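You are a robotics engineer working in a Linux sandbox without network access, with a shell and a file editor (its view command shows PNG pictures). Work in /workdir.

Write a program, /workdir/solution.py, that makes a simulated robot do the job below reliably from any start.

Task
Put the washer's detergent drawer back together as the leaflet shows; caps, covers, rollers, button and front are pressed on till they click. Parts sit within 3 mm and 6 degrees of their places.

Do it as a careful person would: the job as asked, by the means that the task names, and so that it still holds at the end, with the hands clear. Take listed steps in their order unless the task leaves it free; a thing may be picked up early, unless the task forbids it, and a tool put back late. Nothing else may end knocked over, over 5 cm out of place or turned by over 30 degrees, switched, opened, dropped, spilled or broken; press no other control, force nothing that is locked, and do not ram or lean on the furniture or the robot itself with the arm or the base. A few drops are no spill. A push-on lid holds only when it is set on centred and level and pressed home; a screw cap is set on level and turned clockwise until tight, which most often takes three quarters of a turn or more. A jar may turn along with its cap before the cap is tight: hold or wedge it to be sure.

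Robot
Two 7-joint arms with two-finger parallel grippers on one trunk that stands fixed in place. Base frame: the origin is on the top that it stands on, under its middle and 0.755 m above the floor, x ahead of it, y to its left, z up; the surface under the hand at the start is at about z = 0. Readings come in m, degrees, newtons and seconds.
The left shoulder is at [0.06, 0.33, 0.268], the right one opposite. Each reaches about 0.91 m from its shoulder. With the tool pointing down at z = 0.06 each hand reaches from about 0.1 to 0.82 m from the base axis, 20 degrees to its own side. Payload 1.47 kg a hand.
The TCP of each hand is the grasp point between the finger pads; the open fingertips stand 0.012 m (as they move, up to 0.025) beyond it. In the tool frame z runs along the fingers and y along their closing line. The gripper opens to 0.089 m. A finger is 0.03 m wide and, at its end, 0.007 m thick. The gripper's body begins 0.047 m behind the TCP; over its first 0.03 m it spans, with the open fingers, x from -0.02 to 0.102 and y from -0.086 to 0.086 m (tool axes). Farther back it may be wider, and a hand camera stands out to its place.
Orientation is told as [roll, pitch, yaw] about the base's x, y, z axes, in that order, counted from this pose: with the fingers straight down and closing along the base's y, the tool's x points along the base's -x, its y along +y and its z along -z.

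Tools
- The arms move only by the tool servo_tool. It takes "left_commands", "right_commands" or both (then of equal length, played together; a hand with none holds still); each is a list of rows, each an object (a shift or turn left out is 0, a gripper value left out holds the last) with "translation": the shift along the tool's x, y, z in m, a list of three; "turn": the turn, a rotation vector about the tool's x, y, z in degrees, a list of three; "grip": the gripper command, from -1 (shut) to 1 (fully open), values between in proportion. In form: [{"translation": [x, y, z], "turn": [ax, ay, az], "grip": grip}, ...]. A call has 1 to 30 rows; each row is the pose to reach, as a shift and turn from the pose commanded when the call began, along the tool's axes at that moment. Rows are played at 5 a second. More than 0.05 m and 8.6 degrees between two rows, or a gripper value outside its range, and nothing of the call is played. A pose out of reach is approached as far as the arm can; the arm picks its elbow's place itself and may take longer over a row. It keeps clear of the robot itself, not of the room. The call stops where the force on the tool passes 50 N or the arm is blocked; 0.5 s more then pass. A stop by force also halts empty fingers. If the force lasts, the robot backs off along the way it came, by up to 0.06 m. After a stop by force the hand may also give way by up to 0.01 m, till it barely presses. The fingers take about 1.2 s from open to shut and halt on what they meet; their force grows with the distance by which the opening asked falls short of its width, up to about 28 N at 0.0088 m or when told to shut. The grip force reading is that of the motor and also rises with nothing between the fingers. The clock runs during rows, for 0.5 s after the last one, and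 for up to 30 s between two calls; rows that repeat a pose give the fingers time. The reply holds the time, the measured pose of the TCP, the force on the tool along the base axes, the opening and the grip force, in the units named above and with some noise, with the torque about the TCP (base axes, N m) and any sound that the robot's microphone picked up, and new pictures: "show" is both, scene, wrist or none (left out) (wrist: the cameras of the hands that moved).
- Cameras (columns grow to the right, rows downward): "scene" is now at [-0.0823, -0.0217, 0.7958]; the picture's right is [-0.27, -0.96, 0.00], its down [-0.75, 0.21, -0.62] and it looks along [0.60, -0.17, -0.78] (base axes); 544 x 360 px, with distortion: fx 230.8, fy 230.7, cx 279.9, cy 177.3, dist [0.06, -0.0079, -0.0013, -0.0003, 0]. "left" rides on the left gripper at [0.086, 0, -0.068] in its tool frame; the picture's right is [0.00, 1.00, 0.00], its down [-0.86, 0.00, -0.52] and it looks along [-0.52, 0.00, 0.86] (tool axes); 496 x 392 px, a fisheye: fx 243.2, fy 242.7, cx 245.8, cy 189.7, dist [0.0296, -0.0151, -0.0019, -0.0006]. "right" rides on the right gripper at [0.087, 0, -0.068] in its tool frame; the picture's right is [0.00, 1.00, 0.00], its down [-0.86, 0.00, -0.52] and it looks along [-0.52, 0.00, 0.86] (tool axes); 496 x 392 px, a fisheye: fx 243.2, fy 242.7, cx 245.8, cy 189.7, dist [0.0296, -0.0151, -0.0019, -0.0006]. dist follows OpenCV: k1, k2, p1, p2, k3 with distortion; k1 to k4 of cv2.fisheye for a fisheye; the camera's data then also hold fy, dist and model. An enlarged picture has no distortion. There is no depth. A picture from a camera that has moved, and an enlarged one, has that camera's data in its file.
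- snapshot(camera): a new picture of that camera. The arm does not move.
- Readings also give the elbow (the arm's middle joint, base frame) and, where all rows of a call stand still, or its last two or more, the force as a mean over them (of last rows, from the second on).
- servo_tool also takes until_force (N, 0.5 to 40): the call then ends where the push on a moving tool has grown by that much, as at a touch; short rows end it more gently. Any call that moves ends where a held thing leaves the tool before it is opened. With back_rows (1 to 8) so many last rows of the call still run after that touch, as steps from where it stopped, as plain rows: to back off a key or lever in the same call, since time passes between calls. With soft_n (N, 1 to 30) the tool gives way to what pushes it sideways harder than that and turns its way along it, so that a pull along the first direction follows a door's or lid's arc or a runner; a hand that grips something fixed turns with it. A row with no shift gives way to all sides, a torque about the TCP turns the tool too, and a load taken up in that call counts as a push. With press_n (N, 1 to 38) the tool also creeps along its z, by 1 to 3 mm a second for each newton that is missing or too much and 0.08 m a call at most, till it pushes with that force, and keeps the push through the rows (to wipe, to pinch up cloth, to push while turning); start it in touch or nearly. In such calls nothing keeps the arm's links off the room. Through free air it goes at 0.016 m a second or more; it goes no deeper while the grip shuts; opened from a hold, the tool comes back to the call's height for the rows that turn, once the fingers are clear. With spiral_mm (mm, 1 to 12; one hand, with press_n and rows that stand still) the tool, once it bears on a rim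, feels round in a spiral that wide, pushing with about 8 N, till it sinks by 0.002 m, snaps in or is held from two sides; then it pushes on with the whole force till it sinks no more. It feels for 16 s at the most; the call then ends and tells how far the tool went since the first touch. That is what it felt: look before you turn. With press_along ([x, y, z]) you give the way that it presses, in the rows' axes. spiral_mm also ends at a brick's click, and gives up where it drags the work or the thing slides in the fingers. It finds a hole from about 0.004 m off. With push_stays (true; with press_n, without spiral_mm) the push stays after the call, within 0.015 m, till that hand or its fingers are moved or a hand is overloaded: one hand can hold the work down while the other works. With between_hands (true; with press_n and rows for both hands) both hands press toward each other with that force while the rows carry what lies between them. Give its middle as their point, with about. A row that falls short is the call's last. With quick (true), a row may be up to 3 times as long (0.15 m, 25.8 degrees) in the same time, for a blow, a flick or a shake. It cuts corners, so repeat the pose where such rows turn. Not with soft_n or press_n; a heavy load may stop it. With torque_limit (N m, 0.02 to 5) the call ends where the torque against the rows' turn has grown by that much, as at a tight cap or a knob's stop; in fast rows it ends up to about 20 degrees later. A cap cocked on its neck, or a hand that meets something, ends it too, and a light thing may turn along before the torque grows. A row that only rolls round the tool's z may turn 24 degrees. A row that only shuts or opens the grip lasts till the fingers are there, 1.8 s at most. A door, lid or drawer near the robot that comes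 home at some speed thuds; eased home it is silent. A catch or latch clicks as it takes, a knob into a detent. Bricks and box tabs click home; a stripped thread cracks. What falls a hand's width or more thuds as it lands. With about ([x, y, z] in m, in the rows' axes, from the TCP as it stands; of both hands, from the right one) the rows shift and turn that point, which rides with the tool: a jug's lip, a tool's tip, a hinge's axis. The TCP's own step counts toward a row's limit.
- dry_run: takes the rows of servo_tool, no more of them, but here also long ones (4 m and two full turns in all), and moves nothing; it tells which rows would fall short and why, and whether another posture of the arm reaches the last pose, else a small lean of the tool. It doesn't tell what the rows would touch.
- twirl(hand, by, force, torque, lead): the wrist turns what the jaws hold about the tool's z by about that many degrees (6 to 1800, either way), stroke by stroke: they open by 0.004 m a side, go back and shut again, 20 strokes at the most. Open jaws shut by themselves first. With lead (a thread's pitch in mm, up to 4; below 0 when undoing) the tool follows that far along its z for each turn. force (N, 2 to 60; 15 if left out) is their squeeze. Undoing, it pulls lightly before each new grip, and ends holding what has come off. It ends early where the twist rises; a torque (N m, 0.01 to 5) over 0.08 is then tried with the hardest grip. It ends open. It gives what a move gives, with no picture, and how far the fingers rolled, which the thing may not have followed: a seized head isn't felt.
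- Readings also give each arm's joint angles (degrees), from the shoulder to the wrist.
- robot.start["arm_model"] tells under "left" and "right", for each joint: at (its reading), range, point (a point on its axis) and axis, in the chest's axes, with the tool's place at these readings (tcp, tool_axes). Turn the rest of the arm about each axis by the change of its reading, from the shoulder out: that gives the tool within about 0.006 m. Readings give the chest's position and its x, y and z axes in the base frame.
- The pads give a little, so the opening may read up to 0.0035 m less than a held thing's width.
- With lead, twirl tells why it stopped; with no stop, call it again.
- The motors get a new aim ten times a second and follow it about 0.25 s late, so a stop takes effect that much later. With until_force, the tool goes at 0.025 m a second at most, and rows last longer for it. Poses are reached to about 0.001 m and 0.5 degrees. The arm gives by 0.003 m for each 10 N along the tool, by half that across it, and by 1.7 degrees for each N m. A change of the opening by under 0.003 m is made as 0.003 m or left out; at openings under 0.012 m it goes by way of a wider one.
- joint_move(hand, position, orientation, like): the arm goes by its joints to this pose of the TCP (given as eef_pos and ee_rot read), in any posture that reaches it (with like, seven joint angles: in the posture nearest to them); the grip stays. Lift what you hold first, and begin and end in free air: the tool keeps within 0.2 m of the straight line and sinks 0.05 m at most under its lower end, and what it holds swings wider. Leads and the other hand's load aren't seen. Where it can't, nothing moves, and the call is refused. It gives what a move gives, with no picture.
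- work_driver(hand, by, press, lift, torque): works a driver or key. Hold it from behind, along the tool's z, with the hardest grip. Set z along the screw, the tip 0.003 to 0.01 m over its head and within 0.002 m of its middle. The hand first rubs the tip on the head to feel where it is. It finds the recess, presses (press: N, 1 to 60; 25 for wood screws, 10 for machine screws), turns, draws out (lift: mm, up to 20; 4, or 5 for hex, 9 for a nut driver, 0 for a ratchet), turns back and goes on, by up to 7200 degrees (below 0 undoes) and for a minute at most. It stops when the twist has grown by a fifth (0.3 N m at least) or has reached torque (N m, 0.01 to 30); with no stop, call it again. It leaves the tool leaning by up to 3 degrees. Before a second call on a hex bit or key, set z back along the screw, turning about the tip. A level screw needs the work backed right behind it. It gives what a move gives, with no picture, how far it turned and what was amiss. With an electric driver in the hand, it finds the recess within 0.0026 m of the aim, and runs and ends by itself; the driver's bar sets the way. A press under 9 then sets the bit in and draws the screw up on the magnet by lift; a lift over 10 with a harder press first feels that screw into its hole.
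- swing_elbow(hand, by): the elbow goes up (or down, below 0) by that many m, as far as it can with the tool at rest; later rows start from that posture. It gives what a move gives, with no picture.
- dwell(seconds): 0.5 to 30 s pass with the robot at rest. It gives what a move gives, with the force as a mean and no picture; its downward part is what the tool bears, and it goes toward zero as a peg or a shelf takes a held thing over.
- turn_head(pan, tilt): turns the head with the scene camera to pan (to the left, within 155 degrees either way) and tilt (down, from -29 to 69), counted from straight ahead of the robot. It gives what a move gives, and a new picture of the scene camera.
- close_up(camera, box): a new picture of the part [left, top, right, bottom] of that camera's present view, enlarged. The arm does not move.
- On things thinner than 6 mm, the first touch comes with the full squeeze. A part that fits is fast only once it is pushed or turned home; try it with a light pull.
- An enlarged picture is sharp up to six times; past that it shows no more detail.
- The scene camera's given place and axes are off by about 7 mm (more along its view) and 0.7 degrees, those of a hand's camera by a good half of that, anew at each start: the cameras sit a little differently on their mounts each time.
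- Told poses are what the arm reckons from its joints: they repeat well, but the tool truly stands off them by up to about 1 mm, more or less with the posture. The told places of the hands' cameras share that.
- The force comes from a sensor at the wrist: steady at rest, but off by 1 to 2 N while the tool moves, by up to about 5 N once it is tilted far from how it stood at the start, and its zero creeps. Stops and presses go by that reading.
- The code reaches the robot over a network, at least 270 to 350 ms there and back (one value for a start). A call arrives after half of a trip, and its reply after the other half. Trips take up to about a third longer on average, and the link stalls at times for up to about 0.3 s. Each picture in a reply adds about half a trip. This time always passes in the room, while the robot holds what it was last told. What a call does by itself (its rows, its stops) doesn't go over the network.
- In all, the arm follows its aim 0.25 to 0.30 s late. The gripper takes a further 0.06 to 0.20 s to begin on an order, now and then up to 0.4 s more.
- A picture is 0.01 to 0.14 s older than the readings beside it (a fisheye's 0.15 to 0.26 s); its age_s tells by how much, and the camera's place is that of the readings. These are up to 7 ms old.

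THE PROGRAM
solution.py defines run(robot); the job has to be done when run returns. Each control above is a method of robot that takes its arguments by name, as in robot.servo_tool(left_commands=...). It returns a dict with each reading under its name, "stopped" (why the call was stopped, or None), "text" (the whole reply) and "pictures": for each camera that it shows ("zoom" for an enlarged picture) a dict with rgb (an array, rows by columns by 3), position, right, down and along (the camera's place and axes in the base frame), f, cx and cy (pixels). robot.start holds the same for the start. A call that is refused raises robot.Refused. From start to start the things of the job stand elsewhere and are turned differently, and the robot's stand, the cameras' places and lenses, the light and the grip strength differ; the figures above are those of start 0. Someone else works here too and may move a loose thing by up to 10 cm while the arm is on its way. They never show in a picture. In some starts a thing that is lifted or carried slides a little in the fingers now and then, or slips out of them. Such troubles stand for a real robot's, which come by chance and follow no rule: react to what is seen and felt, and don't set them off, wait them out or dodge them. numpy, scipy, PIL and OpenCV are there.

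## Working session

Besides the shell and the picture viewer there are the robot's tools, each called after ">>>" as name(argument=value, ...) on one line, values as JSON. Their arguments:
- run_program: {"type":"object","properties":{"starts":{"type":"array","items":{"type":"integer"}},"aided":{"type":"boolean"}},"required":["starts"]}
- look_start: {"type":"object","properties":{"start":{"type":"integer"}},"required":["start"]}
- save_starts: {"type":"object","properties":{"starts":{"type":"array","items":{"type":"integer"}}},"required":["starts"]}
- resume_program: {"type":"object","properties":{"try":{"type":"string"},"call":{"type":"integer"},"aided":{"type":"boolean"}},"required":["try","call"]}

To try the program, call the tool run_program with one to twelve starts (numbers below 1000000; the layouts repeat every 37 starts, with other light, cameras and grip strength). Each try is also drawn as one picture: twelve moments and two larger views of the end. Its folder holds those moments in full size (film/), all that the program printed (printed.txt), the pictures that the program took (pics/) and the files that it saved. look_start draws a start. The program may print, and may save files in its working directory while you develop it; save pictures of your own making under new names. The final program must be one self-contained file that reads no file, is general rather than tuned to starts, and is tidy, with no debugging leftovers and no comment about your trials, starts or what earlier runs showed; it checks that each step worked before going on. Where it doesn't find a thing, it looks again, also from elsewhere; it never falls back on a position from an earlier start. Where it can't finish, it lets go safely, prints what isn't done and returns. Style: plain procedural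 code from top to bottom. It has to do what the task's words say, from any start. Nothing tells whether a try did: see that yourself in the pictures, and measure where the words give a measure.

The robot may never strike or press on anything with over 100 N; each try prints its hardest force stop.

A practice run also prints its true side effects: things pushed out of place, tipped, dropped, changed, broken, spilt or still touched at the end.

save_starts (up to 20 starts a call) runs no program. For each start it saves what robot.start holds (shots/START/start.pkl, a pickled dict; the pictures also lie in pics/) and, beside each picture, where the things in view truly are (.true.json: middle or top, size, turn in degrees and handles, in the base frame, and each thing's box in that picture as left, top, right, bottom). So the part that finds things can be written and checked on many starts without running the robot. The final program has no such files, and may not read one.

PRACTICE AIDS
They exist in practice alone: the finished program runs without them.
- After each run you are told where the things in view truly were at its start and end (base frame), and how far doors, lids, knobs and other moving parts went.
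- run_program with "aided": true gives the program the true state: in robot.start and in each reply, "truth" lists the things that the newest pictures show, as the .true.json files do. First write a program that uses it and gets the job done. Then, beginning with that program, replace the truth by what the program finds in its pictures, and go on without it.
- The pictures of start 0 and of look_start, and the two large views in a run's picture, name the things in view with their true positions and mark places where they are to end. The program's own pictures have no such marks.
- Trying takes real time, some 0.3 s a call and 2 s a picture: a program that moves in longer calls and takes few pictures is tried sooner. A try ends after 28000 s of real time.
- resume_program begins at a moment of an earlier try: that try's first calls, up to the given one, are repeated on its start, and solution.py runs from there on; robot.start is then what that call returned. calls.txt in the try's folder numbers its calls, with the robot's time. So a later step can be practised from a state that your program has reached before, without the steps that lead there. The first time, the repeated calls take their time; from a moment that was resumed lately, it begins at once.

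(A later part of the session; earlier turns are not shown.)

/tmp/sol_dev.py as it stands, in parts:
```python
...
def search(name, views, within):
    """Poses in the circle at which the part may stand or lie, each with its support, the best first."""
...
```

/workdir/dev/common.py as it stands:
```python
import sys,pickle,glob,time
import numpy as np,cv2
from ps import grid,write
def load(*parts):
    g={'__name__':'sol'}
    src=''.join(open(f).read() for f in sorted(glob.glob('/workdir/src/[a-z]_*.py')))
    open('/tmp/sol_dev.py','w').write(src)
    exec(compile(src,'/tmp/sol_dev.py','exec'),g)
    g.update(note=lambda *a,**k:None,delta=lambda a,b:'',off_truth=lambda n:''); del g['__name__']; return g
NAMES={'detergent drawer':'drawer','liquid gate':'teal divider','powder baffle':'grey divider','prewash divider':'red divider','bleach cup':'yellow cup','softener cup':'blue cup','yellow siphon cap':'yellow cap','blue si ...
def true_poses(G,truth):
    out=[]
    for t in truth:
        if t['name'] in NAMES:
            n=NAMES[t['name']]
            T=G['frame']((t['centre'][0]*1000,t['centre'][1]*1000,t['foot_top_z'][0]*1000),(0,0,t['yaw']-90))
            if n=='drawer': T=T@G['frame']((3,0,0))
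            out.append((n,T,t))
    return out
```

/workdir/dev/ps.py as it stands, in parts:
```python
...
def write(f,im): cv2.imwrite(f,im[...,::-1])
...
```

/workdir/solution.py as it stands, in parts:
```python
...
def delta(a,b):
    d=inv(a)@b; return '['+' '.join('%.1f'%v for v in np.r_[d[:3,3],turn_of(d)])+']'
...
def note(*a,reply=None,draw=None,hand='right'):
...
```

```bash
cd /workdir; cat src/h_*.py dev/x_log.py; cat dev/st.py dev/grab.py dev/t_rest.py
```

```text
# ---------------------------------------------------------------------------------- the leaflet

# The leaflet is a board on a foot. Its x runs down the page to the foot, its z out of the page.
LEAFLET_PLACE = frame((275, 0, 133), 60 * Y)    # upright, in the free space between the arms
SIDES = {"left": 1, "right": -1}


def search_leaflet(camera, point, slopes, heights):
    """The pose at which the camera sees most of the leaflet's board near the point, at about one of these slopes; else None."""
    view, found = look(camera, point, 380), []
    attitudes = [spin(yaw) @ frame(turn=slope * Y) for slope in slopes for yaw in range(-48, 49, 6)]
    for pose in candidates(LEAFLET, "white", view, heights, lambda sight: attitudes, [0], (), (point, 200), 5):
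        for slack in [20, 20, 20, 5, 5, 5], [6, 6, 6, 2, 2, 2]:
            pose, seen = fit(LEAFLET, "white", pose, [view], slack)
        if abs(pose[2, 3] - np.mean(heights)) < 40:
            found.append((pose, seen * min(1, len(outline(LEAFLET, pose, view)[0]) / (0.5 * len(LEAFLET["points"])))))
    pose, seen = best(found)
    things["leaflet"]["pose"] = pose if seen > 0.77 else None
    note("leaflet", [round(entry[1], 2) for entry in found], pose is not None and (pose[:3, 3].round(), turn_of(pose).round()), draw=(view, ["leaflet"]))
    return things["leaflet"]["pose"]


def find_leaflet():
    """The leaflet's pose, fallen over the work or standing before it; None if it is seen in neither way."""
    fallen = SWEEP[0] + 90 * Z, (-25, -35, -45), (105, 135)
    board = search_leaflet("scene", *fallen)
    for spot in np.array([(330, -170, 133), (330, -20, 133)]):
        if board is None:
            travel(viewpoint(spot, 430, 180, 40, -19))
            board = search_leaflet(HAND, spot, (60,), (133,))
    if board is None:
        travel(viewpoint(fallen[0], 430, 180, 5))
        board = search_leaflet(HAND, *fallen)
    return board


def beside_leaflet(hand, board, gap):
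    """The tool pose at which the sides of both open fingers stand this far from the board's edge, their tips slanting under it."""
    side = SIDES[hand]
    return board @ frame((55, side * (210 + gap), -4), -10 * side * X) @ tool_pose((0, 15 * side, -6), 90)


def between(start, end, share):
    """The pose at this share of the way from one pose to another."""
    change = inv(start) @ end
    return start @ frame(share * change[:3, 3], share * turn_of(change))


def move_beside(start, end, count, **options):
    """Moves both hands from one (board's pose, gap) to another in so many rows."""
    way = [(between(start[0], end[0], share), start[1] + share * (end[1] - start[1])) for share in np.minimum(1, np.arange(1, count + 3) / count)]
    return play({hand: [beside_leaflet(hand, *step) for step in way] for hand in SIDES}, **options)


def stand_leaflet_up(board):
    """Takes the leaflet between both hands, lifts it off the work and stands it upright between the arms."""
    gap, above = 35, board @ frame(60 * Z)
    for hand in SIDES:
        move(hand, aloft(beside_leaflet(hand, above, gap), 340), width=70)
        trim_aim(hand)
        if move(hand, beside_leaflet(hand, above, gap), pace=5, until_force=8):
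            raise RuntimeError("a hand has met something over it")
    if move_beside((above, gap), (board, gap), 12, until_force=6):
        raise RuntimeError("a hand has met something beside it")
    idle = {hand: force(hand) for hand in SIDES}
    move_beside((board, gap), (board, -12), 20, until_force=5)
    gap = np.mean([side * (aims[hand] - beside_leaflet(hand, board, 0))[:3, 3] @ board[:3, 1] for hand, side in SIDES.items()])
    note("touched", gap)
    if abs(gap) > 9:
        raise RuntimeError("it isn't between the hands")
    for goal in board, aloft(board, 285), frame((380, 0, 285), 60 * Y), raised(LEAFLET_PLACE, 100), raised(LEAFLET_PLACE, 30):
        start, change = board, inv(board) @ goal
        count = 5 if goal is board else int(np.ceil(max(norm(change[:3, 3]) / 35, norm(turn_of(change)) / 9)))
        for share in np.arange(1, count + 1) / count:
            squeeze = np.mean([side * (force(hand) - idle[hand]) @ board[:3, 1] for hand, side in SIDES.items()])
            if squeeze < 3 and goal is not start:
                raise RuntimeError("it has slipped from between the hands")
            step = between(start, goal, share), gap - 0.17 * np.clip(14 - squeeze, -12, 12)
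            note("carry", round(squeeze, 1), round(gap, 1), board[:3, 3].round(), force("left"), force("right"), link["left_elbow"], link["right_elbow"])
            move_beside((board, gap), step, 10)
            board, gap = step
    move_beside((board, gap), (raised(board, -60), gap), 20, until_force=4)
    board = raised(board, np.mean([aims[hand][2, 3] - beside_leaflet(hand, board, gap)[2, 3] for hand in SIDES]))
    note("stood", board[:3, 3].round(), force("left"), force("right"))
    move_beside((board, gap), (board, 15), 15)


def park(hand):
    """Takes the hand aside and up, out of the head's view of the work."""
    spot = tool_pose((430, SIDES[hand] * 500, 340), 180)
    if offset(spot, aims[hand]) > 10:
        aside = frame(30 * SIDES[hand] * Y) @ aims[hand]
        move(hand, aside, aloft(aside, 360), spot, pace=25)
        trim_aim(hand)


def clear_leaflet():
    """Notes where the leaflet stands. If it has fallen over the work, stands it up first."""
    things["leaflet"] = thing(LEAFLET, "white", 180)
    for _ in range(5):
        try:
            for hand in SIDES:
                park(hand)
            board = find_leaflet()
            if board is None or board[0, 3] < 330:
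                return
            park(HAND)
            stand_leaflet_up(board)
        except RuntimeError as mishap:
            print(f"leaflet: {mishap}")
    raise RuntimeError("the leaflet is in the way")


# ---- development only
import pickle as _pickle, re as _re, traceback as _tb
_LOG=open('log.txt','w'); _N=[0]; _CALLS=[]
_NAMES={'detergent drawer':'drawer','liquid gate':'teal divider','powder baffle':'grey divider','prewash divider':'red divider','bleach cup':'yellow cup','softener cup':'blue cup','yellow siphon cap':'yellow cap','blue siphon cap':'blue cap','yellow cup cover':'yellow cover','blue cup cover':'blue cover','guide roller':'roller','release button':'button','drawer front panel':'front','detergent drawer leaflet':'stand'}
_TRUTH={}
def delta(a,b):
    d=inv(a)@b; return '['+' '.join('%.1f'%v for v in np.r_[d[:3,3],turn_of(d)])+']'
def off_truth(name):
    c=[t for k,t in _TRUTH.items() if _NAMES.get(t['name'])==name.replace('left ','').replace('right ','')]
    if not c or things[name]['pose'] is None: return '?'
    t=min(c,key=lambda t:norm(np.array(t['centre'])*1000-centre(name)))
    return 'off %s yaw %.1f tilt %s'%((centre(name)-np.array(t['centre'])*1000).round(1).tolist(),(yaw_of(things[name]['pose'])-t['yaw']+180)%180-90,t['tilt'])
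def note(*a,reply=None,draw=None,hand='right'):
    s=' '.join(str(round(float(x),2) if isinstance(x,float) else x) for x in a).replace('np.float64','')
    if reply is not None:
        extra=[l for l in reply['text'].split('\n') if not _re.match(r'(time_s|left[_ ]|right[_ ]|chest |head pan)',l)]
        s+=' F%s w%.1f/%.1f '%(reply.get(hand+'_contact_force'),1000*reply['left_width'],1000*reply['right_width'])+' '.join(e.replace('the force on the tool changed by as much as was asked; the commanded pose now lies on the row\'s line, as far along as the tool got','UF') for e in extra)
    if draw is not None:
        v,names=draw; im=v['rgb'].copy()
        for k,n in enumerate(names):
            if things[n]['pose'] is not None:
                for u in outline(things[n]['shape'],things[n]['pose'],v,others(n))[1].round().astype(int): im[u[1],u[0]]=((255,0,255),(0,255,255))[k%2]
        _N[0]+=1; cv2.imwrite('d%03d.png'%_N[0],im[...,::-1]); s+=' <d%d>'%_N[0]
    _LOG.write('%d %.0f %s\n'%(len(_CALLS),link['time_s'],s)); _LOG.flush()
_ask=ask
def ask(name,**k):
    try: r=_ask(name,**k)
    except Exception as e:
        _CALLS.append((name,k,e.args)); raise
    _CALLS.append((name,k,r))
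    for t in r.get('truth') or []:
        key=t['name']
        if key=='guide roller': key+=str(sum(1 for u in r['truth'][:r['truth'].index(t)] if u['name']==key))
        _TRUTH[key]=t
    if r.get('stopped') and 'as much as was asked' not in str(r['stopped']): _LOG.write('%d STOP %s\n'%(len(_CALLS),r['stopped']))
    for l in r['text'].split('\n'):
        if _re.search('sound|heard|short',l): _LOG.write('%d TEXT %s\n'%(len(_CALLS),l[:200]))
    return r
_run=run
def run(robot):
    try: _run(robot)
    except Exception:
        _LOG.write(_tb.format_exc()); raise
    finally:
        _LOG.flush(); _pickle.dump((dict(robot.start),_CALLS,_FITS),open('calls.pkl','wb'))
_FITS=[]
_refit=refit
def refit(name,views,slack,basis=None):
    pose,seen=_refit(name,views,slack,basis)
    if name!='drawer' and 'lenses' in globals():
        _FITS.append(dict(call=len(_CALLS),name=name,pose=pose,seen=seen,held=bool(held),views=[{k:v[k] for k in('rgb','f','centre','told','camera','robot')} for v in views],
          lenses={c:{k:l[k].copy() for k in('correction','white')} for c,l in lenses.items()},poses={n:t['pose'] for n,t in things.items()}))
    return pose,seen
from common import *
G=load();globals().update(G)
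def restore(f):
    things.clear(); things.update(parts_in_order(),drawer=thing(DRAWER,'white',360))
    for n,q in f['poses'].items():
        if n not in things: things[n]=thing(TRAY if 'tray' in n else LEAFLET if 'leaf' in n else HOLDER,'green',180)
        things[n]['pose']=q; things[n]['fitted']=f.get('fitted',{}).get(n,False)
    for k,l in f['lenses'].items(): lenses[k]=l
def grabbed(run,func):
    for f in pickle.load(open(f'/tmp/grab/{run}_{func}.pkl','rb')):
        restore(f); fix(f['args']); yield f
def fix(a):
    if isinstance(a,dict) and 'rgb' in a: a.setdefault('unknown',np.ones(a['rgb'].shape[:2],np.uint8))
    elif isinstance(a,(list,tuple)):
        for x in a: fix(x)
    return a
def drawn(view,shape,pose,around=()):
    im=view['rgb'].copy()
    for u in outline(shape,pose,view,around)[1].round().astype(int): im[u[1],u[0]]=(255,0,255)
    return im
def drawm(v,shape,p,around,size=380):
    im=cv2.resize(v['rgb'],None,fx=3,fy=3,interpolation=cv2.INTER_CUBIC); im=np.clip(im*1.6,0,255).astype(np.uint8)
    near=max(1,0.5/pixel_size(v,carry(p,shape['middle'])))
    pts,pix,nor,w=match(shape,p,v,around,2.5*near); u=project(v,carry(p,pts)); ok=np.minimum(1,2*w)*(norm(pix-u,axis=1)<near)
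    for a,o,ww in zip(u,ok,w): cv2.circle(im,tuple((a*3+1).round().astype(int)),2,(0,255,0) if o>0.5 else (255,0,0) if ww>0.25 else (255,255,0),-1)
    if not len(u): return cv2.resize(im,(size,size))
    c=((u.min(0)+u.max(0))/2*3).astype(int); h=int(np.ptp(u,axis=0).max()*1.7+20); im=cv2.copyMakeBorder(im,h,h,h,h,0); return cv2.resize(im[c[1]:c[1]+2*h,c[0]:c[0]+2*h],(size,size),interpolation=cv2.INTER_AREA)
"""grab.py run func: replays a run's own program and pickles the state at each call of func -> /tmp/grab/run_func.pkl"""
import sys,os,pickle,copy
run,func=sys.argv[1:3]; last=int(sys.argv[3]) if len(sys.argv)>3 else 10**9; d='/workdir/runs/'+run
start,calls=pickle.load(open(d+'/calls.pkl','rb'))[:2]
class Done(BaseException): pass
class R:
    class Refused(Exception): pass
    def __init__(s): s.start=start; s.i=0
    def dry_run(s,**k): return {'text':'every row is in reach'}
    def __getattr__(s,n):
        def f(**k):
            if s.i>=min(last,len(calls)): raise Done
            c=calls[s.i]; s.i+=1; assert c[0]==n,(s.i,c[0],n)
            if isinstance(c[2],tuple): raise R.Refused(*c[2])
            return c[2]
        return f
src=open(d+'/solution.py').read().split('# ---- development only')[0]
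os.makedirs('/tmp/grab',exist_ok=True)
g=dict(note=lambda *a,**k:None,delta=lambda a,b:'',off_truth=lambda n:''); exec(compile(src,'sol','exec'),g)
out=[]; robot=R(); orig=g[func]
def strip(a):
    if isinstance(a,dict) and 'rgb' in a: return {k:a[k] for k in('rgb','f','centre','told','camera','robot')}
    if isinstance(a,list): return [strip(x) for x in a]
    return a
def wrap(*a,**k):
    out.append(dict(call=robot.i,args=[strip(x) for x in a],poses={n:t['pose'] for n,t in g['things'].items()},fitted={n:t['fitted'] for n,t in g['things'].items()},
      lenses={c:{k:l[k].copy() for k in('correction','white','place')} for c,l in g['lenses'].items()}))
    return orig(*a,**k)
g[func]=wrap
try: g['run'](robot)
except Done: pass
pickle.dump(out,open(f'/tmp/grab/{run}_{func}.pkl','wb')); print(len(out),[(o['call'],o['args'][0] if isinstance(o['args'][0],str) else '') for o in out])
from fits import *
run,name,call=sys.argv[1],sys.argv[2],int(sys.argv[3])
for f in fits([f'/workdir/runs/{run}/calls.pkl']):
    if f['call']==call and f['name']==name:
        things[name]['pose']=settled(name,f['pose'])
        t0=time.time(); holds=list(pinch_holds(name)); print(len(holds),time.time()-t0)
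        print('fit',fitting_plan(name,holds) is not None, time.time()-t0)
        spots,tree=free_spots(name); print(len(spots),np.round(spots)[:,:2].tolist())
        for i,(hold,width,pose) in enumerate(resting_plans(name,holds)):
            print(stance(HAND,things[name]['pose']@hold).round(),width,stance(HAND,pose@hold).round(),round(tilt_of(pose)),round(time.time()-t0,1))
            if i>3: break
        break
```

```bash
cd /workdir; cat > dev/final.sh <<'E'
#!/bin/sh
cd /workdir; cat src/[a-z]_*.py | grep -v '^ *note(' > solution.py; python3 -m py_compile solution.py; grep -n 'note(\|off_truth\|delta(' solution.py; wc -l solution.py
E
chmod +x dev/final.sh; python3 -c "import pyflakes" 2>&1; grep -n -B2 -A1 'note(' src/*.py | grep -A2 -B1 ':$' | head -40; cat src/c_vision.py
```

```text
Traceback (most recent call last):
  File "<string>", line 1, in <module>
    import pyflakes
ModuleNotFoundError: No module named 'pyflakes'
src/e_finding.py-125-    if seen > SEEN / 2 and one["repeat"] == 360:
src/e_finding.py-126-        pose, seen = right_way_round(name, pose, views)
src/e_finding.py:127:    note(name, "recognised", round(seen, 2), sorted((round(entry[1], 2) for entry in found), reverse=True)[:5])
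--
src/e_finding.py:173:        note(name, "swept", spot.round(), [(round(seen, 2), pose[:3, 3].round().tolist()) for pose, seen in found[:4]])
src/e_finding.py-174-        for pose, seen in found[:6]:
--
src/e_finding.py-188-        views = [look(HAND, spot, 300)]
--
src/e_finding.py:190:        note("drawer found", round(seen, 2))
src/e_finding.py-191-        if seen > SEEN:
--
src/e_finding.py-198-    """Notes where the views show the drawer now. Returns whether they show it."""
--
src/e_finding.py:200:    note("drawer", round(seen, 2), delta(things["drawer"]["pose"], pose))
src/e_finding.py-201-    if seen > SEEN:
--
src/e_finding.py-234-    view, before = look("scene", point, 100), lenses["scene"]["correction"]
--
src/e_finding.py:236:    note("head", round(seen, 2), delta(before, lenses["scene"]["correction"]))
src/e_finding.py-237-    if seen > SEEN:
--
src/e_finding.py-252-        lenses[HAND]["correction"] = lenses["scene"]["correction"] = np.eye(4)
--
src/e_finding.py:254:        note("calibrated", round(seen, 2), delta(np.eye(4), lenses[HAND]["correction"]), off_truth("drawer"))
src/e_finding.py-255-        if min(support(DRAWER, "white", things["drawer"]["pose"], [view]) for view in views) > 0.8 * SEEN:
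--
src/e_finding.py-258-            view = look("scene", centre("drawer"), 150)
--
--
src/e_finding.py-273-        if seen > SEEN / 2:
src/e_finding.py-274-            things[tray]["pose"] = frame(pose[:3, 3] * [1, 1, 0], yaw_of(pose) * Z)
src/e_finding.py:275:        note(tray, round(seen, 2), pose[:3, 3].round(), round(yaw_of(pose)))
--
--
src/e_finding.py-282-            if "divider" in name:
src/e_finding.py-283-                things["holder of " + name] = dict(thing(HOLDER, "green", 180), pose=things[name]["pose"])
src/e_finding.py:284:        note(name, round(seen, 2), off_truth(name))
src/e_finding.py-285-    for views, _ in zones:
src/e_finding.py:286:        note(draw=(views[0], list(things)))


# ---------------------------------------------------------------------------------- seeing

# Ranges of hue, saturation and value.
COLOURS = {
    "blue": ((193, 245), (0.12, 2), (0.06, 2)), "yellow": ((37, 78), (0.27, 2), (0.12, 2)),
    "orange": ((19, 40), (0.33, 2), (0.33, 2)), "red": ((-20, 16), (0.42, 2), (0.12, 2)),
    "teal": ((147, 196), (0.27, 2), (0.1, 2)), "grey": ((-99, 399), (-1, 0.26), (0.17, 0.8)),
    "black": ((-99, 399), (-1, 0.3), (-1, 0.47)), "white": ((-99, 399), (-1, 0.24), (0.27, 2)),
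    "green": ((95, 150), (0.2, 2), (0.08, 2))}
LEVEL = np.array([1, 1, 0, 0, 0, 1])


def eye_pose(view):
    return view["told"] @ lenses[view["camera"]]["correction"]


def project(view, points):
    seen = carry(inv(eye_pose(view)), points)
    return view["centre"] + view["f"] * seen[..., :2] / np.maximum(seen[..., 2:], 1)


def rays(view, pixels):
    return np.c_[(pixels - view["centre"]) / view["f"], np.ones(len(pixels))] @ eye_pose(view)[:3, :3].T


def pixel_size(view, point):
    return carry(inv(eye_pose(view)), point)[..., 2] / view["f"]


def in_picture(view, pixels, border=6):
    return ((pixels > border) & (pixels < np.array(view["rgb"].shape[1::-1]) - 1 - border)).all(-1)


def values_at(picture, pixels):
    columns, rows = np.round(pixels).astype(int).clip(0, np.array(picture.shape[1::-1]) - 1).T
    return picture[rows, columns]


def smooth(view):
    if "smooth" not in view:
        view["smooth"] = cv2.GaussianBlur(view["rgb"].astype(np.float32), (0, 0), 0.9)
    return view["smooth"]


def likeness(view, colour):
    """For each pixel: 1 if it has this colour, 0.5 if it may have it in shade or glare, else 0."""
    if colour not in view:
        picture = smooth(view) / np.float32(255 * lenses[view["camera"]]["white"])
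        hue, saturation, value = cv2.split(cv2.cvtColor(picture, cv2.COLOR_RGB2HSV))
        beyond = np.array([np.maximum(low - channel, channel - high) / soft for channel, (low, high), soft
                           in zip(((hue + 60) % 360 - 60, saturation, value), COLOURS[colour], (6, 0.1, 0.1))])
        view[colour] = sum(np.clip(give - beyond, 0, 1).prod(0) for give in (0.5, 1.8)) / 2
    return view[colour]


def edge_distances(view):
    """For each of eight directions, how many pixels it is to the next edge that faces that way."""
    if "edges" not in view:
        gx, gy = (cv2.Sobel(smooth(view), cv2.CV_32F, 1 - i, i, scale=1 / 4) for i in (0, 1))
        xx, xy, yy = (cv2.GaussianBlur((a * b).sum(2), (0, 0), 0.8) for a, b in ((gx, gx), (gx, gy), (gy, gy)))
        strength, angle = np.hypot(xx - yy, 2 * xy) ** 0.5, np.arctan2(2 * xy, xx - yy) / 2
        rows, columns = np.indices(strength.shape, dtype=np.float32)
        ridge = (strength > max(5, 2.5 * np.median(strength))) & (view["unknown"] > 0)
        for side in (-1, 1):
            ridge &= strength >= cv2.remap(strength, columns + side * np.cos(angle), rows + side * np.sin(angle), cv2.INTER_LINEAR)
        view["edges"] = np.array([cv2.distanceTransform(
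            1 - (ridge & (np.cos(2 * (angle - way * np.pi / 8)) > 0.7)).astype(np.uint8), cv2.DIST_L2, 3) for way in range(8)])
    return view["edges"]


def in_sight(view, points, others):
    """Which points lie in the picture, hidden neither by the robot nor by the other things."""
    eye = eye_pose(view)[:3, 3]
    seen = in_picture(view, project(view, points))
    points = points + 1.5 * unit(eye - points)      # what a point rests on doesn't hide it
    for shape, pose in view["robot"] + list(others):
        back = inv(pose)
        if not inside(shape, carry(back, eye[None]))[0]:
            seen[seen] = ~screened(shape, carry(back, points[seen]), carry(back, eye))
    return seen


def outline(shape, pose, view, others=(), most=700):
    """The shape's visible edge points (in its own frame), their pixels and the edges' normals in the picture."""
    eye = carry(inv(pose), eye_pose(view)[:3, 3])
    points, along = [shape["points"]], [shape["along"]]
    for x, y, r0, r1, z0, z1 in shape["drums"][shape["drums"][:, 2] == shape["drums"][:, 3]]:
        toward = np.degrees(np.arctan2(eye[1] - y, eye[0] - x))
        half = np.degrees(np.arccos(min(1, r0 / (1e-6 + np.hypot(eye[0] - x, eye[1] - y)))))
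        for side in (-1, 1):
            points.append(np.array([[x, y, z] for z in steps(z0, z1, shape["step"])]) + r0 * bearing(toward + side * half))
            along.append(np.tile(Z, (len(points[-1]), 1)))
    points, along = np.vstack(points), np.vstack(along)
    keep = np.flatnonzero(in_picture(view, project(view, carry(pose, points)))
                          & (norm(np.cross(along, unit(points - eye)), axis=1) > 0.25))
    keep = keep[::1 + len(keep) // (2 * most)]
    keep = keep[~screened(shape, points[keep], eye)]
    keep = keep[in_sight(view, carry(pose, points[keep]), others)]
    pixels = project(view, carry(pose, points[keep]))
    run = unit(project(view, carry(pose, points[keep] + 0.3 * along[keep])) - pixels)
    return points[keep], pixels, run[:, ::-1] * [-1, 1]


def without(view, known):
    """The view with the edges of the known things struck out, so that nothing else is matched to them."""
    unknown = np.ones_like(view["unknown"])
    for i, (shape, pose) in enumerate(known):
        points, pixels, _ = outline(shape, pose, view, known[:i] + known[i + 1:], len(shape["points"]))
        for pixel, size in zip(np.round(pixels).astype(int).tolist(), pixel_size(view, carry(pose, points))):
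            cv2.circle(unknown, pixel, max(2, round(1.3 / size)), 0, -1)
        if shape is LEAFLET:    # the parts are printed on it
            eye, sights = eye_pose(view)[:3, 3], rays(view, np.indices(unknown.shape).reshape(2, -1)[::-1].T)
            unknown[screened(shape, carry(inv(pose), eye + 900 * sights), carry(inv(pose), eye), -5).reshape(unknown.shape)] = 0
    return dict({key: value for key, value in view.items() if key != "edges"}, unknown=unknown)


def probes(shape, pose, view, others=(), most=130):
    """Edge points with their directions, and points just inside and just outside the shape's image."""
    points, pixels, normals = outline(shape, pose, view, others, most)
    eye, points = eye_pose(view), carry(pose, points)
    ways = np.arctan2(normals[:, 1], normals[:, 0])
    across = normals @ eye[:3, :2].T
    size = pixel_size(view, carry(pose, shape["middle"]))
    beside = []
    for gap, wanted in (max(1.2, 1.2 * size), True), (max(2.5, 3 * size), False):
        both = np.vstack([points + gap * across, points - gap * across])
        far = carry(inv(pose), 3 * both - 2 * eye[:3, 3])
        beside.append(both[screened(shape, far, carry(inv(pose), eye[:3, 3]), 0) == wanted])
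    inner, outer = beside[0][::2], beside[1]
    return points, ways, inner, outer[in_sight(view, outer, others)]


def agreement(view, colour, probe, motions, tolerance):
    """How well edges and colour bear out the probes after each of these motions."""
    points, ways, inner, outer = probe
    if min(len(points), len(inner)) < 6:
        return np.zeros(len(motions))
    to_eye = (inv(eye_pose(view)) @ motions)[:, :3].astype(np.float32)
    seen = to_eye[:, :, :3] @ np.vstack([points, inner, outer]).T.astype(np.float32) + to_eye[:, :, 3:]
    scale = view["f"] / np.maximum(seen[:, 2], 1)
    height, width = view["rgb"].shape[:2]
    columns = (seen[:, 0] * scale + (view["centre"][0] + 0.5)).clip(0, width - 1).astype(np.int32)
    rows = (seen[:, 1] * scale + (view["centre"][1] + 0.5)).clip(0, height - 1).astype(np.int32)
    count, turn = len(points), to_eye[:, :2, :3] @ eye_pose(view)[:3, :2]
    roll = np.arctan2(turn[:, 1, :1] - turn[:, 0, 1:], turn[:, 0, :1] + turn[:, 1, 1:])
    ways = ((ways + roll) * (8 / np.pi) + 16.5).astype(np.int32) & 7
    reach = max(1.5, tolerance / pixel_size(view, points.mean(0)))
    on_edge = np.maximum(0, 1 - (edge_distances(view)[ways, rows[:, :count], columns[:, :count]] / reach) ** 2).mean(1)
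    like = likeness(view, colour)[rows[:, count:], columns[:, count:]]
    return on_edge + 0.6 * like[:, :len(inner)].mean(1) - 0.4 * like[:, len(inner):].sum(1) / max(1, len(outer))


def nudged(basis, twists):
    """The motions that shift and turn by these twists along and about the axes of the basis."""
    return basis @ frame(twists[..., :3], twists[..., 3:]) @ inv(basis)


def hunt(shape, colour, pose, views, slack, basis=None, others=(), tries=700):
    """The pose near the given one that agrees best with the views; slack says how far each of six motions may go."""
    basis = frame(carry(pose, shape["middle"])) if basis is None else basis
    dice, slack = np.random.default_rng(0), np.asarray(slack, float)
    marks = [probes(shape, pose, view, others) for view in views]
    sway = max(slack[:3].max(), np.radians(slack[3:].max()) * shape["radius"] / 2)
    twists = np.zeros((1, 6))
    for scale in 1, 0.4, 0.16, 0.07:
        twists = np.vstack([twists, twists[dice.integers(len(twists), size=tries)] + scale * slack * dice.normal(size=(tries, 6))])
        motions = nudged(basis, twists)
        score = np.mean([agreement(view, colour, probe, motions, 0.7 * scale * sway) for view, probe in zip(views, marks)], 0)
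        score -= 0.01 * ((twists / np.maximum(slack, 1e-6)) ** 2).sum(1)
        twists = twists[np.argsort(-score)[:12]]
    return nudged(basis, twists[0]) @ pose


def match(shape, pose, view, others, reach):
    """For each visible edge point, the picture's edge within reach (pixels): points, pixels, normals and weights."""
    points, pixels, normals = outline(shape, pose, view, others)
    if not len(points):
        return points, pixels, normals, np.zeros(0)
    offsets = np.arange(-reach - 1.5, reach + 1.6, 0.5)
    profile = 0
    for aside in -3, -1.5, 0, 1.5, 3:
        spots = ((pixels + aside * normals[:, ::-1] * [1, -1])[:, None] + offsets[:, None] * normals[:, None]).astype(np.float32)
        profile = profile + cv2.remap(smooth(view), spots[..., 0], spots[..., 1], cv2.INTER_LINEAR, borderMode=cv2.BORDER_REPLICATE) / 5
    slope = norm(profile[:, 4:] - profile[:, :-4], axis=2)
    offsets = offsets[3:-3]
    peaks = np.where((slope[:, 1:-1] > slope[:, :-2]) & (slope[:, 1:-1] >= slope[:, 2:]), slope[:, 1:-1], 0)
    best, each = (peaks * np.exp(-1.4 * (offsets / reach) ** 2)).argmax(1), np.arange(len(points))
    before, top, after = (slope[each, best + i] for i in range(3))
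    found = offsets[best] + np.clip(0.25 * (before - after) / np.minimum(before - 2 * top + after, -1e-6), -0.25, 0.25)
    pixels = pixels + found[:, None] * normals
    return points, pixels, normals, np.clip((peaks[each, best] - 4) / 10, 0, 1) * values_at(view["unknown"], pixels)


def solve(pose, views, matches, slack, basis, scatter, lens_slack=np.zeros(6)):
    """The twist of the thing, and of the camera on its mount, that lays the edge points best on their matches."""
    slack = np.r_[slack, lens_slack]
    free, twist = slack > 0, np.zeros(12)
    for _ in range(5):
        normal, pull = np.diag(1 / slack[free] ** 2), -twist[free] / slack[free] ** 2
        for view, (points, pixels, normals, weights) in zip(views, matches):
            to_eye = inv(eye_pose(view) @ frame(twist[6:9], twist[9:]))
            seen = carry(to_eye @ nudged(basis, twist[:6]) @ pose, points)
            flat, axes = seen[:, :2] / seen[:, 2:], to_eye @ basis
            miss = ((pixels - view["centre"] - view["f"] * flat) * normals).sum(1)
            slope = view["f"] / seen[:, 2:] * np.c_[normals, -(normals * flat).sum(1)]
            change = np.c_[slope @ axes[:3, :3], np.radians(np.cross(seen - axes[:3, 3], slope) @ axes[:3, :3]),
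                           -slope, -np.radians(np.cross(seen, slope))][:, free]
            weights = weights / (1 + (miss / scatter) ** 2) * min(1, 150 / max(1, len(miss)))
            normal, pull = normal + change.T @ (weights[:, None] * change), pull + change.T @ (weights * miss)
        twist[free] += np.linalg.solve(normal, pull)
    return twist


def refine(shape, pose, views, slack, basis=None, others=()):
    """Draws the pose onto the edges in the views."""
    basis = frame(carry(pose, shape["middle"])) if basis is None else basis
    fitted = pose
    for reach in 1.5, 0.9, 0.6:
        pixels = [max(2 + reach, reach / pixel_size(view, carry(pose, shape["middle"]))) for view in views]
        matches = [match(shape, fitted, view, others, within) for view, within in zip(views, pixels)]
        fitted = nudged(basis, solve(pose, views, matches, slack, basis, np.mean(pixels) / 4)[:6]) @ pose
    return fitted


def support(shape, colour, pose, views, others=()):
    """From 0 to 1, the share of the shape's visible edges that the views show, lessened where its colour is missing."""
    shares, counts = [], []
    for view in views:
        near = max(1, 0.5 / pixel_size(view, carry(pose, shape["middle"])))
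        points, pixels, normals, weights = match(shape, pose, view, others, 2.5 * near)
        inner = probes(shape, pose, view, others)[2]
        if min(len(points), len(inner)) >= 12:
            miss = norm(pixels - project(view, carry(pose, points)), axis=1)
            coloured = values_at(likeness(view, colour), project(view, inner)).mean()
            shares.append(np.mean(np.minimum(1, 2 * weights) * (miss < near)) * min(1, coloured / 0.72))
            counts.append(len(points))
    return float(np.average(shares, weights=counts)) if shares else 0.0


def fit(shape, colour, pose, views, slack, basis=None, others=()):
    """The best pose near the given one, and its support."""
    pose = refine(shape, hunt(shape, colour, pose, views, slack, basis, others), views, slack, basis, others)
    return pose, support(shape, colour, pose, views, others)


def patches(view, colour, radius, grid):
    """Lines of sight, about grid mm apart, through each patch of the colour that is large enough for this radius."""
    ahead = rays(view, np.array([view["rgb"].shape[1::-1]]) / 2)[0]
    size = eye_pose(view)[2, 3] / max(0.3, -ahead[2]) / view["f"]
    stride = max(1, int(grid / size))
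    mask = cv2.morphologyEx((likeness(view, colour) > 0.7).astype(np.uint8), cv2.MORPH_OPEN, np.ones((2, 2)))
    _, labels, stats, _ = cv2.connectedComponentsWithStats(cv2.dilate(mask, np.ones((stride + 2, stride + 2))))
    for label in 1 + np.argsort(-stats[1:, cv2.CC_STAT_AREA])[:14]:
        if stats[label, cv2.CC_STAT_AREA] * size ** 2 > 0.12 * radius ** 2:
            sights = rays(view, stride * np.argwhere(labels[::stride, ::stride] == label)[:, ::-1])
            yield sights[sights[:, 2] < -0.2]


def candidates(shape, colour, view, heights, attitudes, rolls, others, within, most):
    """Poses at which the shape may lie, with its middle at one of the heights and in the circle (point, radius) within.
    attitudes(sight) lists the ways it may be turned; each is also rolled about the line of sight by the rolls."""
    grid, eye, found = np.clip(shape["radius"] / 9, 2.5, 7), eye_pose(view)[:3, 3], []
    for sights in patches(view, colour, shape["radius"], grid):
        for height in heights:
            spots = eye + sights * ((height - eye[2]) / sights[:, 2:])
            spots = spots[norm((spots - within[0])[:, :2], axis=1) < within[1]]
            spots = spots[in_sight(view, spots, others)]
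            if len(spots) < 3:
                continue
            spots = spots[::1 + len(spots) * len(rolls) // 8000]
            centre = spots[norm(spots - spots.mean(0), axis=1).argmin()]
            sight = unit(centre - eye)
            motions = (frame(spots)[:, None] @ frame(turn=np.outer(rolls, sight)) @ frame(-centre)).reshape(-1, 4, 4)
            for attitude in attitudes(sight):
                pose = frame(centre) @ attitude @ frame(-shape["middle"])
                score = agreement(view, colour, probes(shape, pose, view, most=70), motions, 1.3 * grid)
                found += [(score[i], motions[i] @ pose) for i in np.argsort(-score)[:3]]
    chosen = []
    for _, pose in sorted(found, key=lambda entry: -entry[0]):
        if len(chosen) < most and all(apart(shape, pose, other) > 3 * grid for other in chosen):
            chosen.append(pose)
    return chosen


def apart(shape, pose, other):
    """How far the shape's skin at most lies from where it is in the other pose."""
    points = shape["skin"][::1 + len(shape["skin"]) // 40]
    return norm(carry(pose, points) - carry(other, points), axis=1).max()
```

```bash
cd /workdir; dev/final.sh; python3 - <<'E'
import re
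for r in (9,12,4):
    L=open(f'/workdir/runs/027_start{r}/log.txt').read().split('\n')
    print(r); print('\n'.join(l[:150] for l in L if re.search('MISHAP|CHAOS|STOP|FAILED',l))[:2500])
E
```

```text
1723 solution.py
9
61 144 CHAOS grey divider 5 [ 479. -286.  154.]
62 146 MISHAP grey divider chaos drop [ 479. -287.  154.]
337 902 FAILED grey divider
397 1003 CHAOS yellow cup 2 [504. -52. 152.]
398 1004 MISHAP yellow cup chaos drop [505. -52. 152.]
409 1023 MISHAP yellow cup there is no way to take it as it lies [511. -64. 176.]
420 1072 MISHAP yellow cup there is no way to take it as it lies [526. -75. 142.]
431 1120 MISHAP yellow cup there is no way to take it as it lies [525. -75. 143.]
442 1143 MISHAP yellow cup there is no way to take it as it lies [526. -76. 143.]
453 1166 MISHAP yellow cup there is no way to take it as it lies [526. -76. 143.]
464 1191 MISHAP yellow cup there is no way to take it as it lies [526. -75. 142.]
475 1214 MISHAP yellow cup there is no way to take it as it lies [526. -75. 142.]
486 1238 MISHAP yellow cup there is no way to take it as it lies [526. -75. 143.]
497 1262 MISHAP yellow cup there is no way to take it as it lies [526. -75. 144.]
508 1285 MISHAP yellow cup there is no way to take it as it lies [525. -75. 143.]
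519 1333 MISHAP yellow cup there is no way to take it as it lies [526. -75. 143.]
519 1333 FAILED yellow cup
12
38 112 CHAOS red divider 3 [ 474. -247.  154.]
39 114 MISHAP red divider chaos drop [ 474. -247.  154.]
112 352 MISHAP red divider it has slipped out of the fingers [ 544. -275.   25.]
312 989 FAILED red divider
395 1138 CHAOS yellow cup 4 [475.  59. 134.]
396 1140 MISHAP yellow cup chaos drop [475.  59. 134.]
441 1248 CHAOS blue cap 4 [437. 206. 142.]
442 1250 MISHAP blue cap chaos drop [438. 206. 141.]
493 1380 CHAOS yellow cap 7 [514. -20. 151.]
494 1382 MISHAP yellow cap chaos drop [514. -20. 151.]
614 1618 CHAOS button 6 [570. 213. 116.]
615 1620 MISHAP button chaos drop [570. 212. 115.]
713 1855 CHAOS left roller 1 [ 583. -386.   69.]
714 1857 MISHAP left roller chaos drop [ 584. -386.   68.]
763 1962 CHAOS right roller 5 [ 583. -450.  106.]
764 1964 MISHAP right roller chaos drop [ 583. -450.  106.]
4
39 113 CHAOS red divider 2 [ 493. -372.  153.]
40 115 MISHAP red divider chaos drop [ 493. -372.  153.]
84 219 CHAOS grey divider 6 [ 474. -348.  154.]
85 221 MISHAP grey divider chaos drop [ 474. -348.  154.]
180 479 CHAOS teal divider 2 [ 521. -635.  118.]
181 481 MISHAP teal divider chaos drop [ 521. -635.  117.]
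199 534 MISHAP teal divider the hand has met something on its way down [ 531. -499.   71.]
267 688 CHAOS yellow cup 6 [476. -39. 152.]
268 689 MISHAP yellow cup chaos drop [476. -39. 152.]
361 953 CHAOS blue cap 6 [438. 106. 160.]
362 955 MISHAP blue cap chaos drop [438. 106. 160.]
380 STOP stopped in row 3 (right hand): the arm was blocked (upper arm on something outside); the commanded pose is now the measured one
380 1022 MISHAP blue cap stopped in row 3 (right hand): the arm was blocked (upper arm on something outside); the commanded pose is now the measured o
398 STOP stopped in row 3 (right hand): the arm was blocked (upper arm on something outside); the commanded pose is now the measured one
398 1076 MISHAP blue cap stopped in row 3 (right hand): the arm was blocked (upper arm on something outside); the commanded pose is now the measured o
413 STOP stopped in row 6 (right hand): the arm was blocked (upper arm on something outside); the commanded pose is now the measured one
413 1125 MISHAP blue cap stopped in row 6 (right hand): the arm was blocked (upper arm on something outside); the commanded pose is now the measured o
428 STOP stopped in row 3 (right hand): the arm was blocked (upper arm on something outside); the commanded pose is now the measured one
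428 1172 MISHAP blue cap stopped in row 3 (right hand): the arm was blocked (upper arm on something outside); the commanded pose is now the measured o
441 STOP stopped in row 6 (right hand): the arm was blocked (upper arm on something outside); the commanded pose is now the measured one
441 1219 MISHAP blue cap stopped in row 6 (right hand): the arm was blocked (upper arm on something outside); the commanded pose is now the measured o
453 STOP stopped in row 27 (right hand): the arm was blocked (upper arm on something outside); the commanded pose is now the measured one
453 1262 MISHAP blue cap stopped in row 27 (right hand): the arm was blocked (upper arm on something outside); the commanded pose is now the measured 
557 1481 MISHAP blue cover it isn't where it was [580.  37.  90.]
577 1549 CHAOS blue cover 5 [592.  39. 114.]
578 1550 MISHAP blue cover chaos drop [592.  39. 115.]
667 Sorry: IndentationError: expected an indented block after 'for' statement on line 1179 (solution.py, line 1185)
```

>>> run_program(starts=[103,108,112])

```text
start 103: the program crashed; ended at 0 s after 0 calls; force stops 0; side effects: none; picture: runs/028_start103/film.png
truly, at the start (base frame, m): detergent drawer middle [0.514, -0.204, 0.024], turned 95.0 degrees; liquid gate middle [0.508, -0.583, 0.035], turned 91.0 degrees; powder baffle middle [0.507, -0.503, 0.035], turned 91.0 degrees; prewash divider middle [0.506, -0.428, 0.035], turned 91.0 degrees; bleach cup middle [0.46, 0.043, 0.031], turned 85.0 degrees; softener cup middle [0.466, 0.115, 0.031], turned 85.0 degrees; yellow siphon cap middle [0.491, 0.187, 0.036], turned 85.0 degrees; yellow cup cover middle [0.563, 0.037, 0.018], turned 85.0 degrees; guide roller middle [0.572, -0.51, 0.012],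 turned 91.0 degrees; blue siphon cap middle [0.435, 0.192, 0.036], turned 85.0 degrees; blue cup cover middle [0.569, 0.11, 0.018], turned 85.0 degrees; guide roller middle [0.571, -0.446, 0.012], turned 91.0 degrees; release button middle [0.568, 0.188, 0.019], turned 85.0 degrees; drawer front panel middle [0.439, -0.509, 0.04], turned 91.0 degrees; green drying tray middle [0.502, 0.124, 0.006], turned 85.0 degrees; detergent drawer leaflet middle [0.26, -0.2, 0.133], turned 90.0 degrees
truly, at the end (base frame, m): detergent drawer middle [0.514, -0.204, 0.024], turned 95.0 degrees; liquid gate middle [0.508, -0.583, 0.035], turned 91.0 degrees; powder baffle middle [0.507, -0.503, 0.035], turned 91.0 degrees; prewash divider middle [0.506, -0.428, 0.035], turned 91.0 degrees; bleach cup middle [0.46, 0.043, 0.031], turned 85.0 degrees; softener cup middle [0.466, 0.115, 0.031], turned 85.0 degrees; yellow siphon cap middle [0.491, 0.187, 0.036], turned 85.0 degrees; yellow cup cover middle [0.563, 0.037, 0.018], turned 85.0 degrees; guide roller middle [0.572, -0.51, 0.012], turned 91.0 degrees; blue siphon cap middle [0.435, 0.192, 0.036], turned 85.0 degrees; blue cup cover middle [0.569, 0.11, 0.018], turned 85.0 degrees; guide roller middle [0.571, -0.446, 0.012], turned 91.0 degrees; release button middle [0.568, 0.188, 0.019], turned 85.0 degrees; drawer front panel middle [0.439, -0.509, 0.04], turned 91.0 degrees; green drying tray middle [0.502, 0.124, 0.006], turned 85.0 degrees; detergent drawer leaflet middle [0.26, -0.2, 0.133], turned 90.0 degrees
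Traceback (most recent call last):
  File "solution.py", line 1185
    def roomy(width):
IndentationError: expected an indented block after 'for' statement on line 1179

start 108: the program crashed; ended at 0 s after 0 calls; force stops 0; side effects: none; picture: runs/028_start108/film.png
truly, at the start (base frame, m): detergent drawer middle [0.584, -0.165, 0.024], turned 91.0 degrees; liquid gate middle [0.557, -0.533, 0.035], turned 91.0 degrees; powder baffle middle [0.555, -0.453, 0.035], turned 91.0 degrees; prewash divider middle [0.554, -0.378, 0.035], turned 91.0 degrees; bleach cup middle [0.525, 0.06, 0.031], turned 90.0 degrees; softener cup middle [0.525, 0.133, 0.031], turned 90.0 degrees; yellow siphon cap middle [0.543, 0.207, 0.036], turned 90.0 degrees; yellow cup cover middle [0.628, 0.064, 0.018], turned 90.0 degrees; guide roller middle [0.62, -0.459, 0.012], turned 91.0 degrees; blue siphon cap middle [0.487, 0.207, 0.036], turned 90.0 degrees; blue cup cover middle [0.628, 0.137, 0.018], turned 90.0 degrees; guide roller middle [0.619, -0.395, 0.012], turned 91.0 degrees; release button middle [0.62, 0.215, 0.019], turned 90.0 degrees; drawer front panel middle [0.487, -0.459, 0.04], turned 91.0 degrees; detergent drawer leaflet middle [0.421, -0.145, 0.103], turned 109.0 degrees; green drying tray middle [0.555, -0.458, 0.009], turned 91.0 degrees
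truly, at the end (base frame, m): detergent drawer middle [0.584, -0.165, 0.024], turned 91.0 degrees; liquid gate middle [0.557, -0.533, 0.035], turned 91.0 degrees; powder baffle middle [0.555, -0.453, 0.035], turned 91.0 degrees; prewash divider middle [0.554, -0.378, 0.035], turned 91.0 degrees; bleach cup middle [0.525, 0.06, 0.031], turned 90.0 degrees; softener cup middle [0.525, 0.133, 0.031], turned 90.0 degrees; yellow siphon cap middle [0.543, 0.207, 0.036], turned 90.0 degrees; yellow cup cover middle [0.628, 0.064, 0.018], turned 90.0 degrees; guide roller middle [0.62, -0.459, 0.012], turned 91.0 degrees; blue siphon cap middle [0.487, 0.207, 0.036], turned 90.0 degrees; blue cup cover middle [0.628, 0.137, 0.018], turned 90.0 degrees; guide roller middle [0.619, -0.395, 0.012], turned 91.0 degrees; release button middle [0.62, 0.215, 0.019], turned 90.0 degrees; drawer front panel middle [0.487, -0.459, 0.04], turned 91.0 degrees; detergent drawer leaflet middle [0.421, -0.145, 0.103], turned 109.0 degrees; green drying tray middle [0.555, -0.458, 0.009], turned 91.0 degrees
Traceback (most recent call last):
  File "solution.py", line 1185
    def roomy(width):
IndentationError: expected an indented block after 'for' statement on line 1179

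start 112: the program crashed; ended at 0 s after 0 calls; force stops 0; side effects: none; picture: runs/028_start112/film.png
truly, at the start (base frame, m): detergent drawer middle [0.532, -0.194, 0.024], turned 100.0 degrees; liquid gate middle [0.522, -0.576, 0.035], turned 92.0 degrees; powder baffle middle [0.519, -0.496, 0.035], turned 92.0 degrees; prewash divider middle [0.516, -0.421, 0.035], turned 92.0 degrees; bleach cup middle [0.475, 0.01, 0.031], turned 90.0 degrees; softener cup middle [0.475, 0.083, 0.031], turned 90.0 degrees; yellow siphon cap middle [0.493, 0.157, 0.036], turned 90.0 degrees; yellow cup cover middle [0.578, 0.014, 0.018], turned 90.0 degrees; guide roller middle [0.584, -0.501, 0.012], turned 92.0 degrees; blue siphon cap middle [0.437, 0.157, 0.036], turned 90.0 degrees; blue cup cover middle [0.578, 0.087, 0.018], turned 90.0 degrees; guide roller middle [0.582, -0.437, 0.012], turned 92.0 degrees; release button middle [0.57, 0.165, 0.019], turned 90.0 degrees; drawer front panel middle [0.451, -0.503, 0.04], turned 92.0 degrees; detergent drawer leaflet middle [0.26, -0.2, 0.133], turned 90.0 degrees; green drying tray middle [0.51, 0.095, 0.006], turned 90.0 degrees
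truly, at the end (base frame, m): detergent drawer middle [0.532, -0.194, 0.024], turned 100.0 degrees; liquid gate middle [0.522, -0.576, 0.035], turned 92.0 degrees; powder baffle middle [0.519, -0.496, 0.035], turned 92.0 degrees; prewash divider middle [0.516, -0.421, 0.035], turned 92.0 degrees; bleach cup middle [0.475, 0.01, 0.031], turned 90.0 degrees; softener cup middle [0.475, 0.083, 0.031], turned 90.0 degrees; yellow siphon cap middle [0.493, 0.157, 0.036], turned 90.0 degrees; yellow cup cover middle [0.578, 0.014, 0.018], turned 90.0 degrees; guide roller middle [0.584, -0.501, 0.012], turned 92.0 degrees; blue siphon cap middle [0.437, 0.157, 0.036], turned 90.0 degrees; blue cup cover middle [0.578, 0.087, 0.018], turned 90.0 degrees; guide roller middle [0.582, -0.437, 0.012], turned 92.0 degrees; release button middle [0.57, 0.165, 0.019], turned 90.0 degrees; drawer front panel middle [0.451, -0.503, 0.04], turned 92.0 degrees; detergent drawer leaflet middle [0.26, -0.2, 0.133], turned 90.0 degrees; green drying tray middle [0.51, 0.095, 0.006], turned 90.0 degrees
Traceback (most recent call last):
  File "solution.py", line 1185
    def roomy(width):
IndentationError: expected an indented block after 'for' statement on line 1179
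```

```bash
cd /workdir; python3 - <<'E'
p='src/e_finding.py'; s=open(p).read()
s=s.replace('''    for views, _ in zones:
        note(draw=(views[0], list(things)))
''','''    note([note(draw=(views[0], list(things))) for views, _ in zones] and "")
''')
open(p,'w').write(s)
E
cat > dev/unused.py <<'E'
import ast,sys,builtins,symtable
src=open('/workdir/solution.py').read(); t=ast.parse(src)
top={n.name for n in t.body if isinstance(n,ast.FunctionDef)}|{x.id for n in t.body if isinstance(n,ast.Assign) for g in n.targets for x in ast.walk(g) if isinstance(x,ast.Name)}
imp={(a.asname or a.name) for n in t.body if isinstance(n,(ast.Import,ast.ImportFrom)) for a in n.names}
loads={n.id for n in ast.walk(t) if isinstance(n,ast.Name) and isinstance(n.ctx,ast.Load)}
print('unused top:',sorted((top|imp)-loads-{'run'}))
for f in t.body:
    if isinstance(f,ast.FunctionDef):
        st={n.id for n in ast.walk(f) if isinstance(n,ast.Name) and isinstance(n.ctx,ast.Store)}|{a.arg for n in ast.walk(f) if isinstance(n,ast.arguments) for a in n.args+[x for x in (n.vararg,n.kwarg) if x]}|{h.name for h in ast.walk(f) if isinstance(h,ast.ExceptHandler) and h.name}
        ld={n.id for n in ast.walk(f) if isinstance(n,ast.Name) and isinstance(n.ctx,ast.Load)}
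        if st-ld-{'_','sight'}: print('unused in',f.name,st-ld-{'_'})
        if ld-st-top-imp-set(dir(builtins)): print('UNDEFINED in',f.name,ld-st-top-imp-set(dir(builtins)))
E
cat > dev/final.sh <<'E'
#!/bin/sh
cd /workdir; cat src/[a-z]_*.py | grep -v '^ *note(' > solution.py; python3 -m py_compile solution.py && python3 dev/unused.py && echo BUILD OK; grep -n 'note(\|off_truth\|delta(' solution.py; wc -l solution.py
E
dev/final.sh
```

```text
unused top: []
UNDEFINED in move {'pace', 'rest'}
unused in outline {'r1'}
unused in probes {'pixels'}
unused in support {'normals'}
unused in calibrate_cameras {'seen'}
unused in set_down {'touched'}
BUILD OK
1722 solution.py
```

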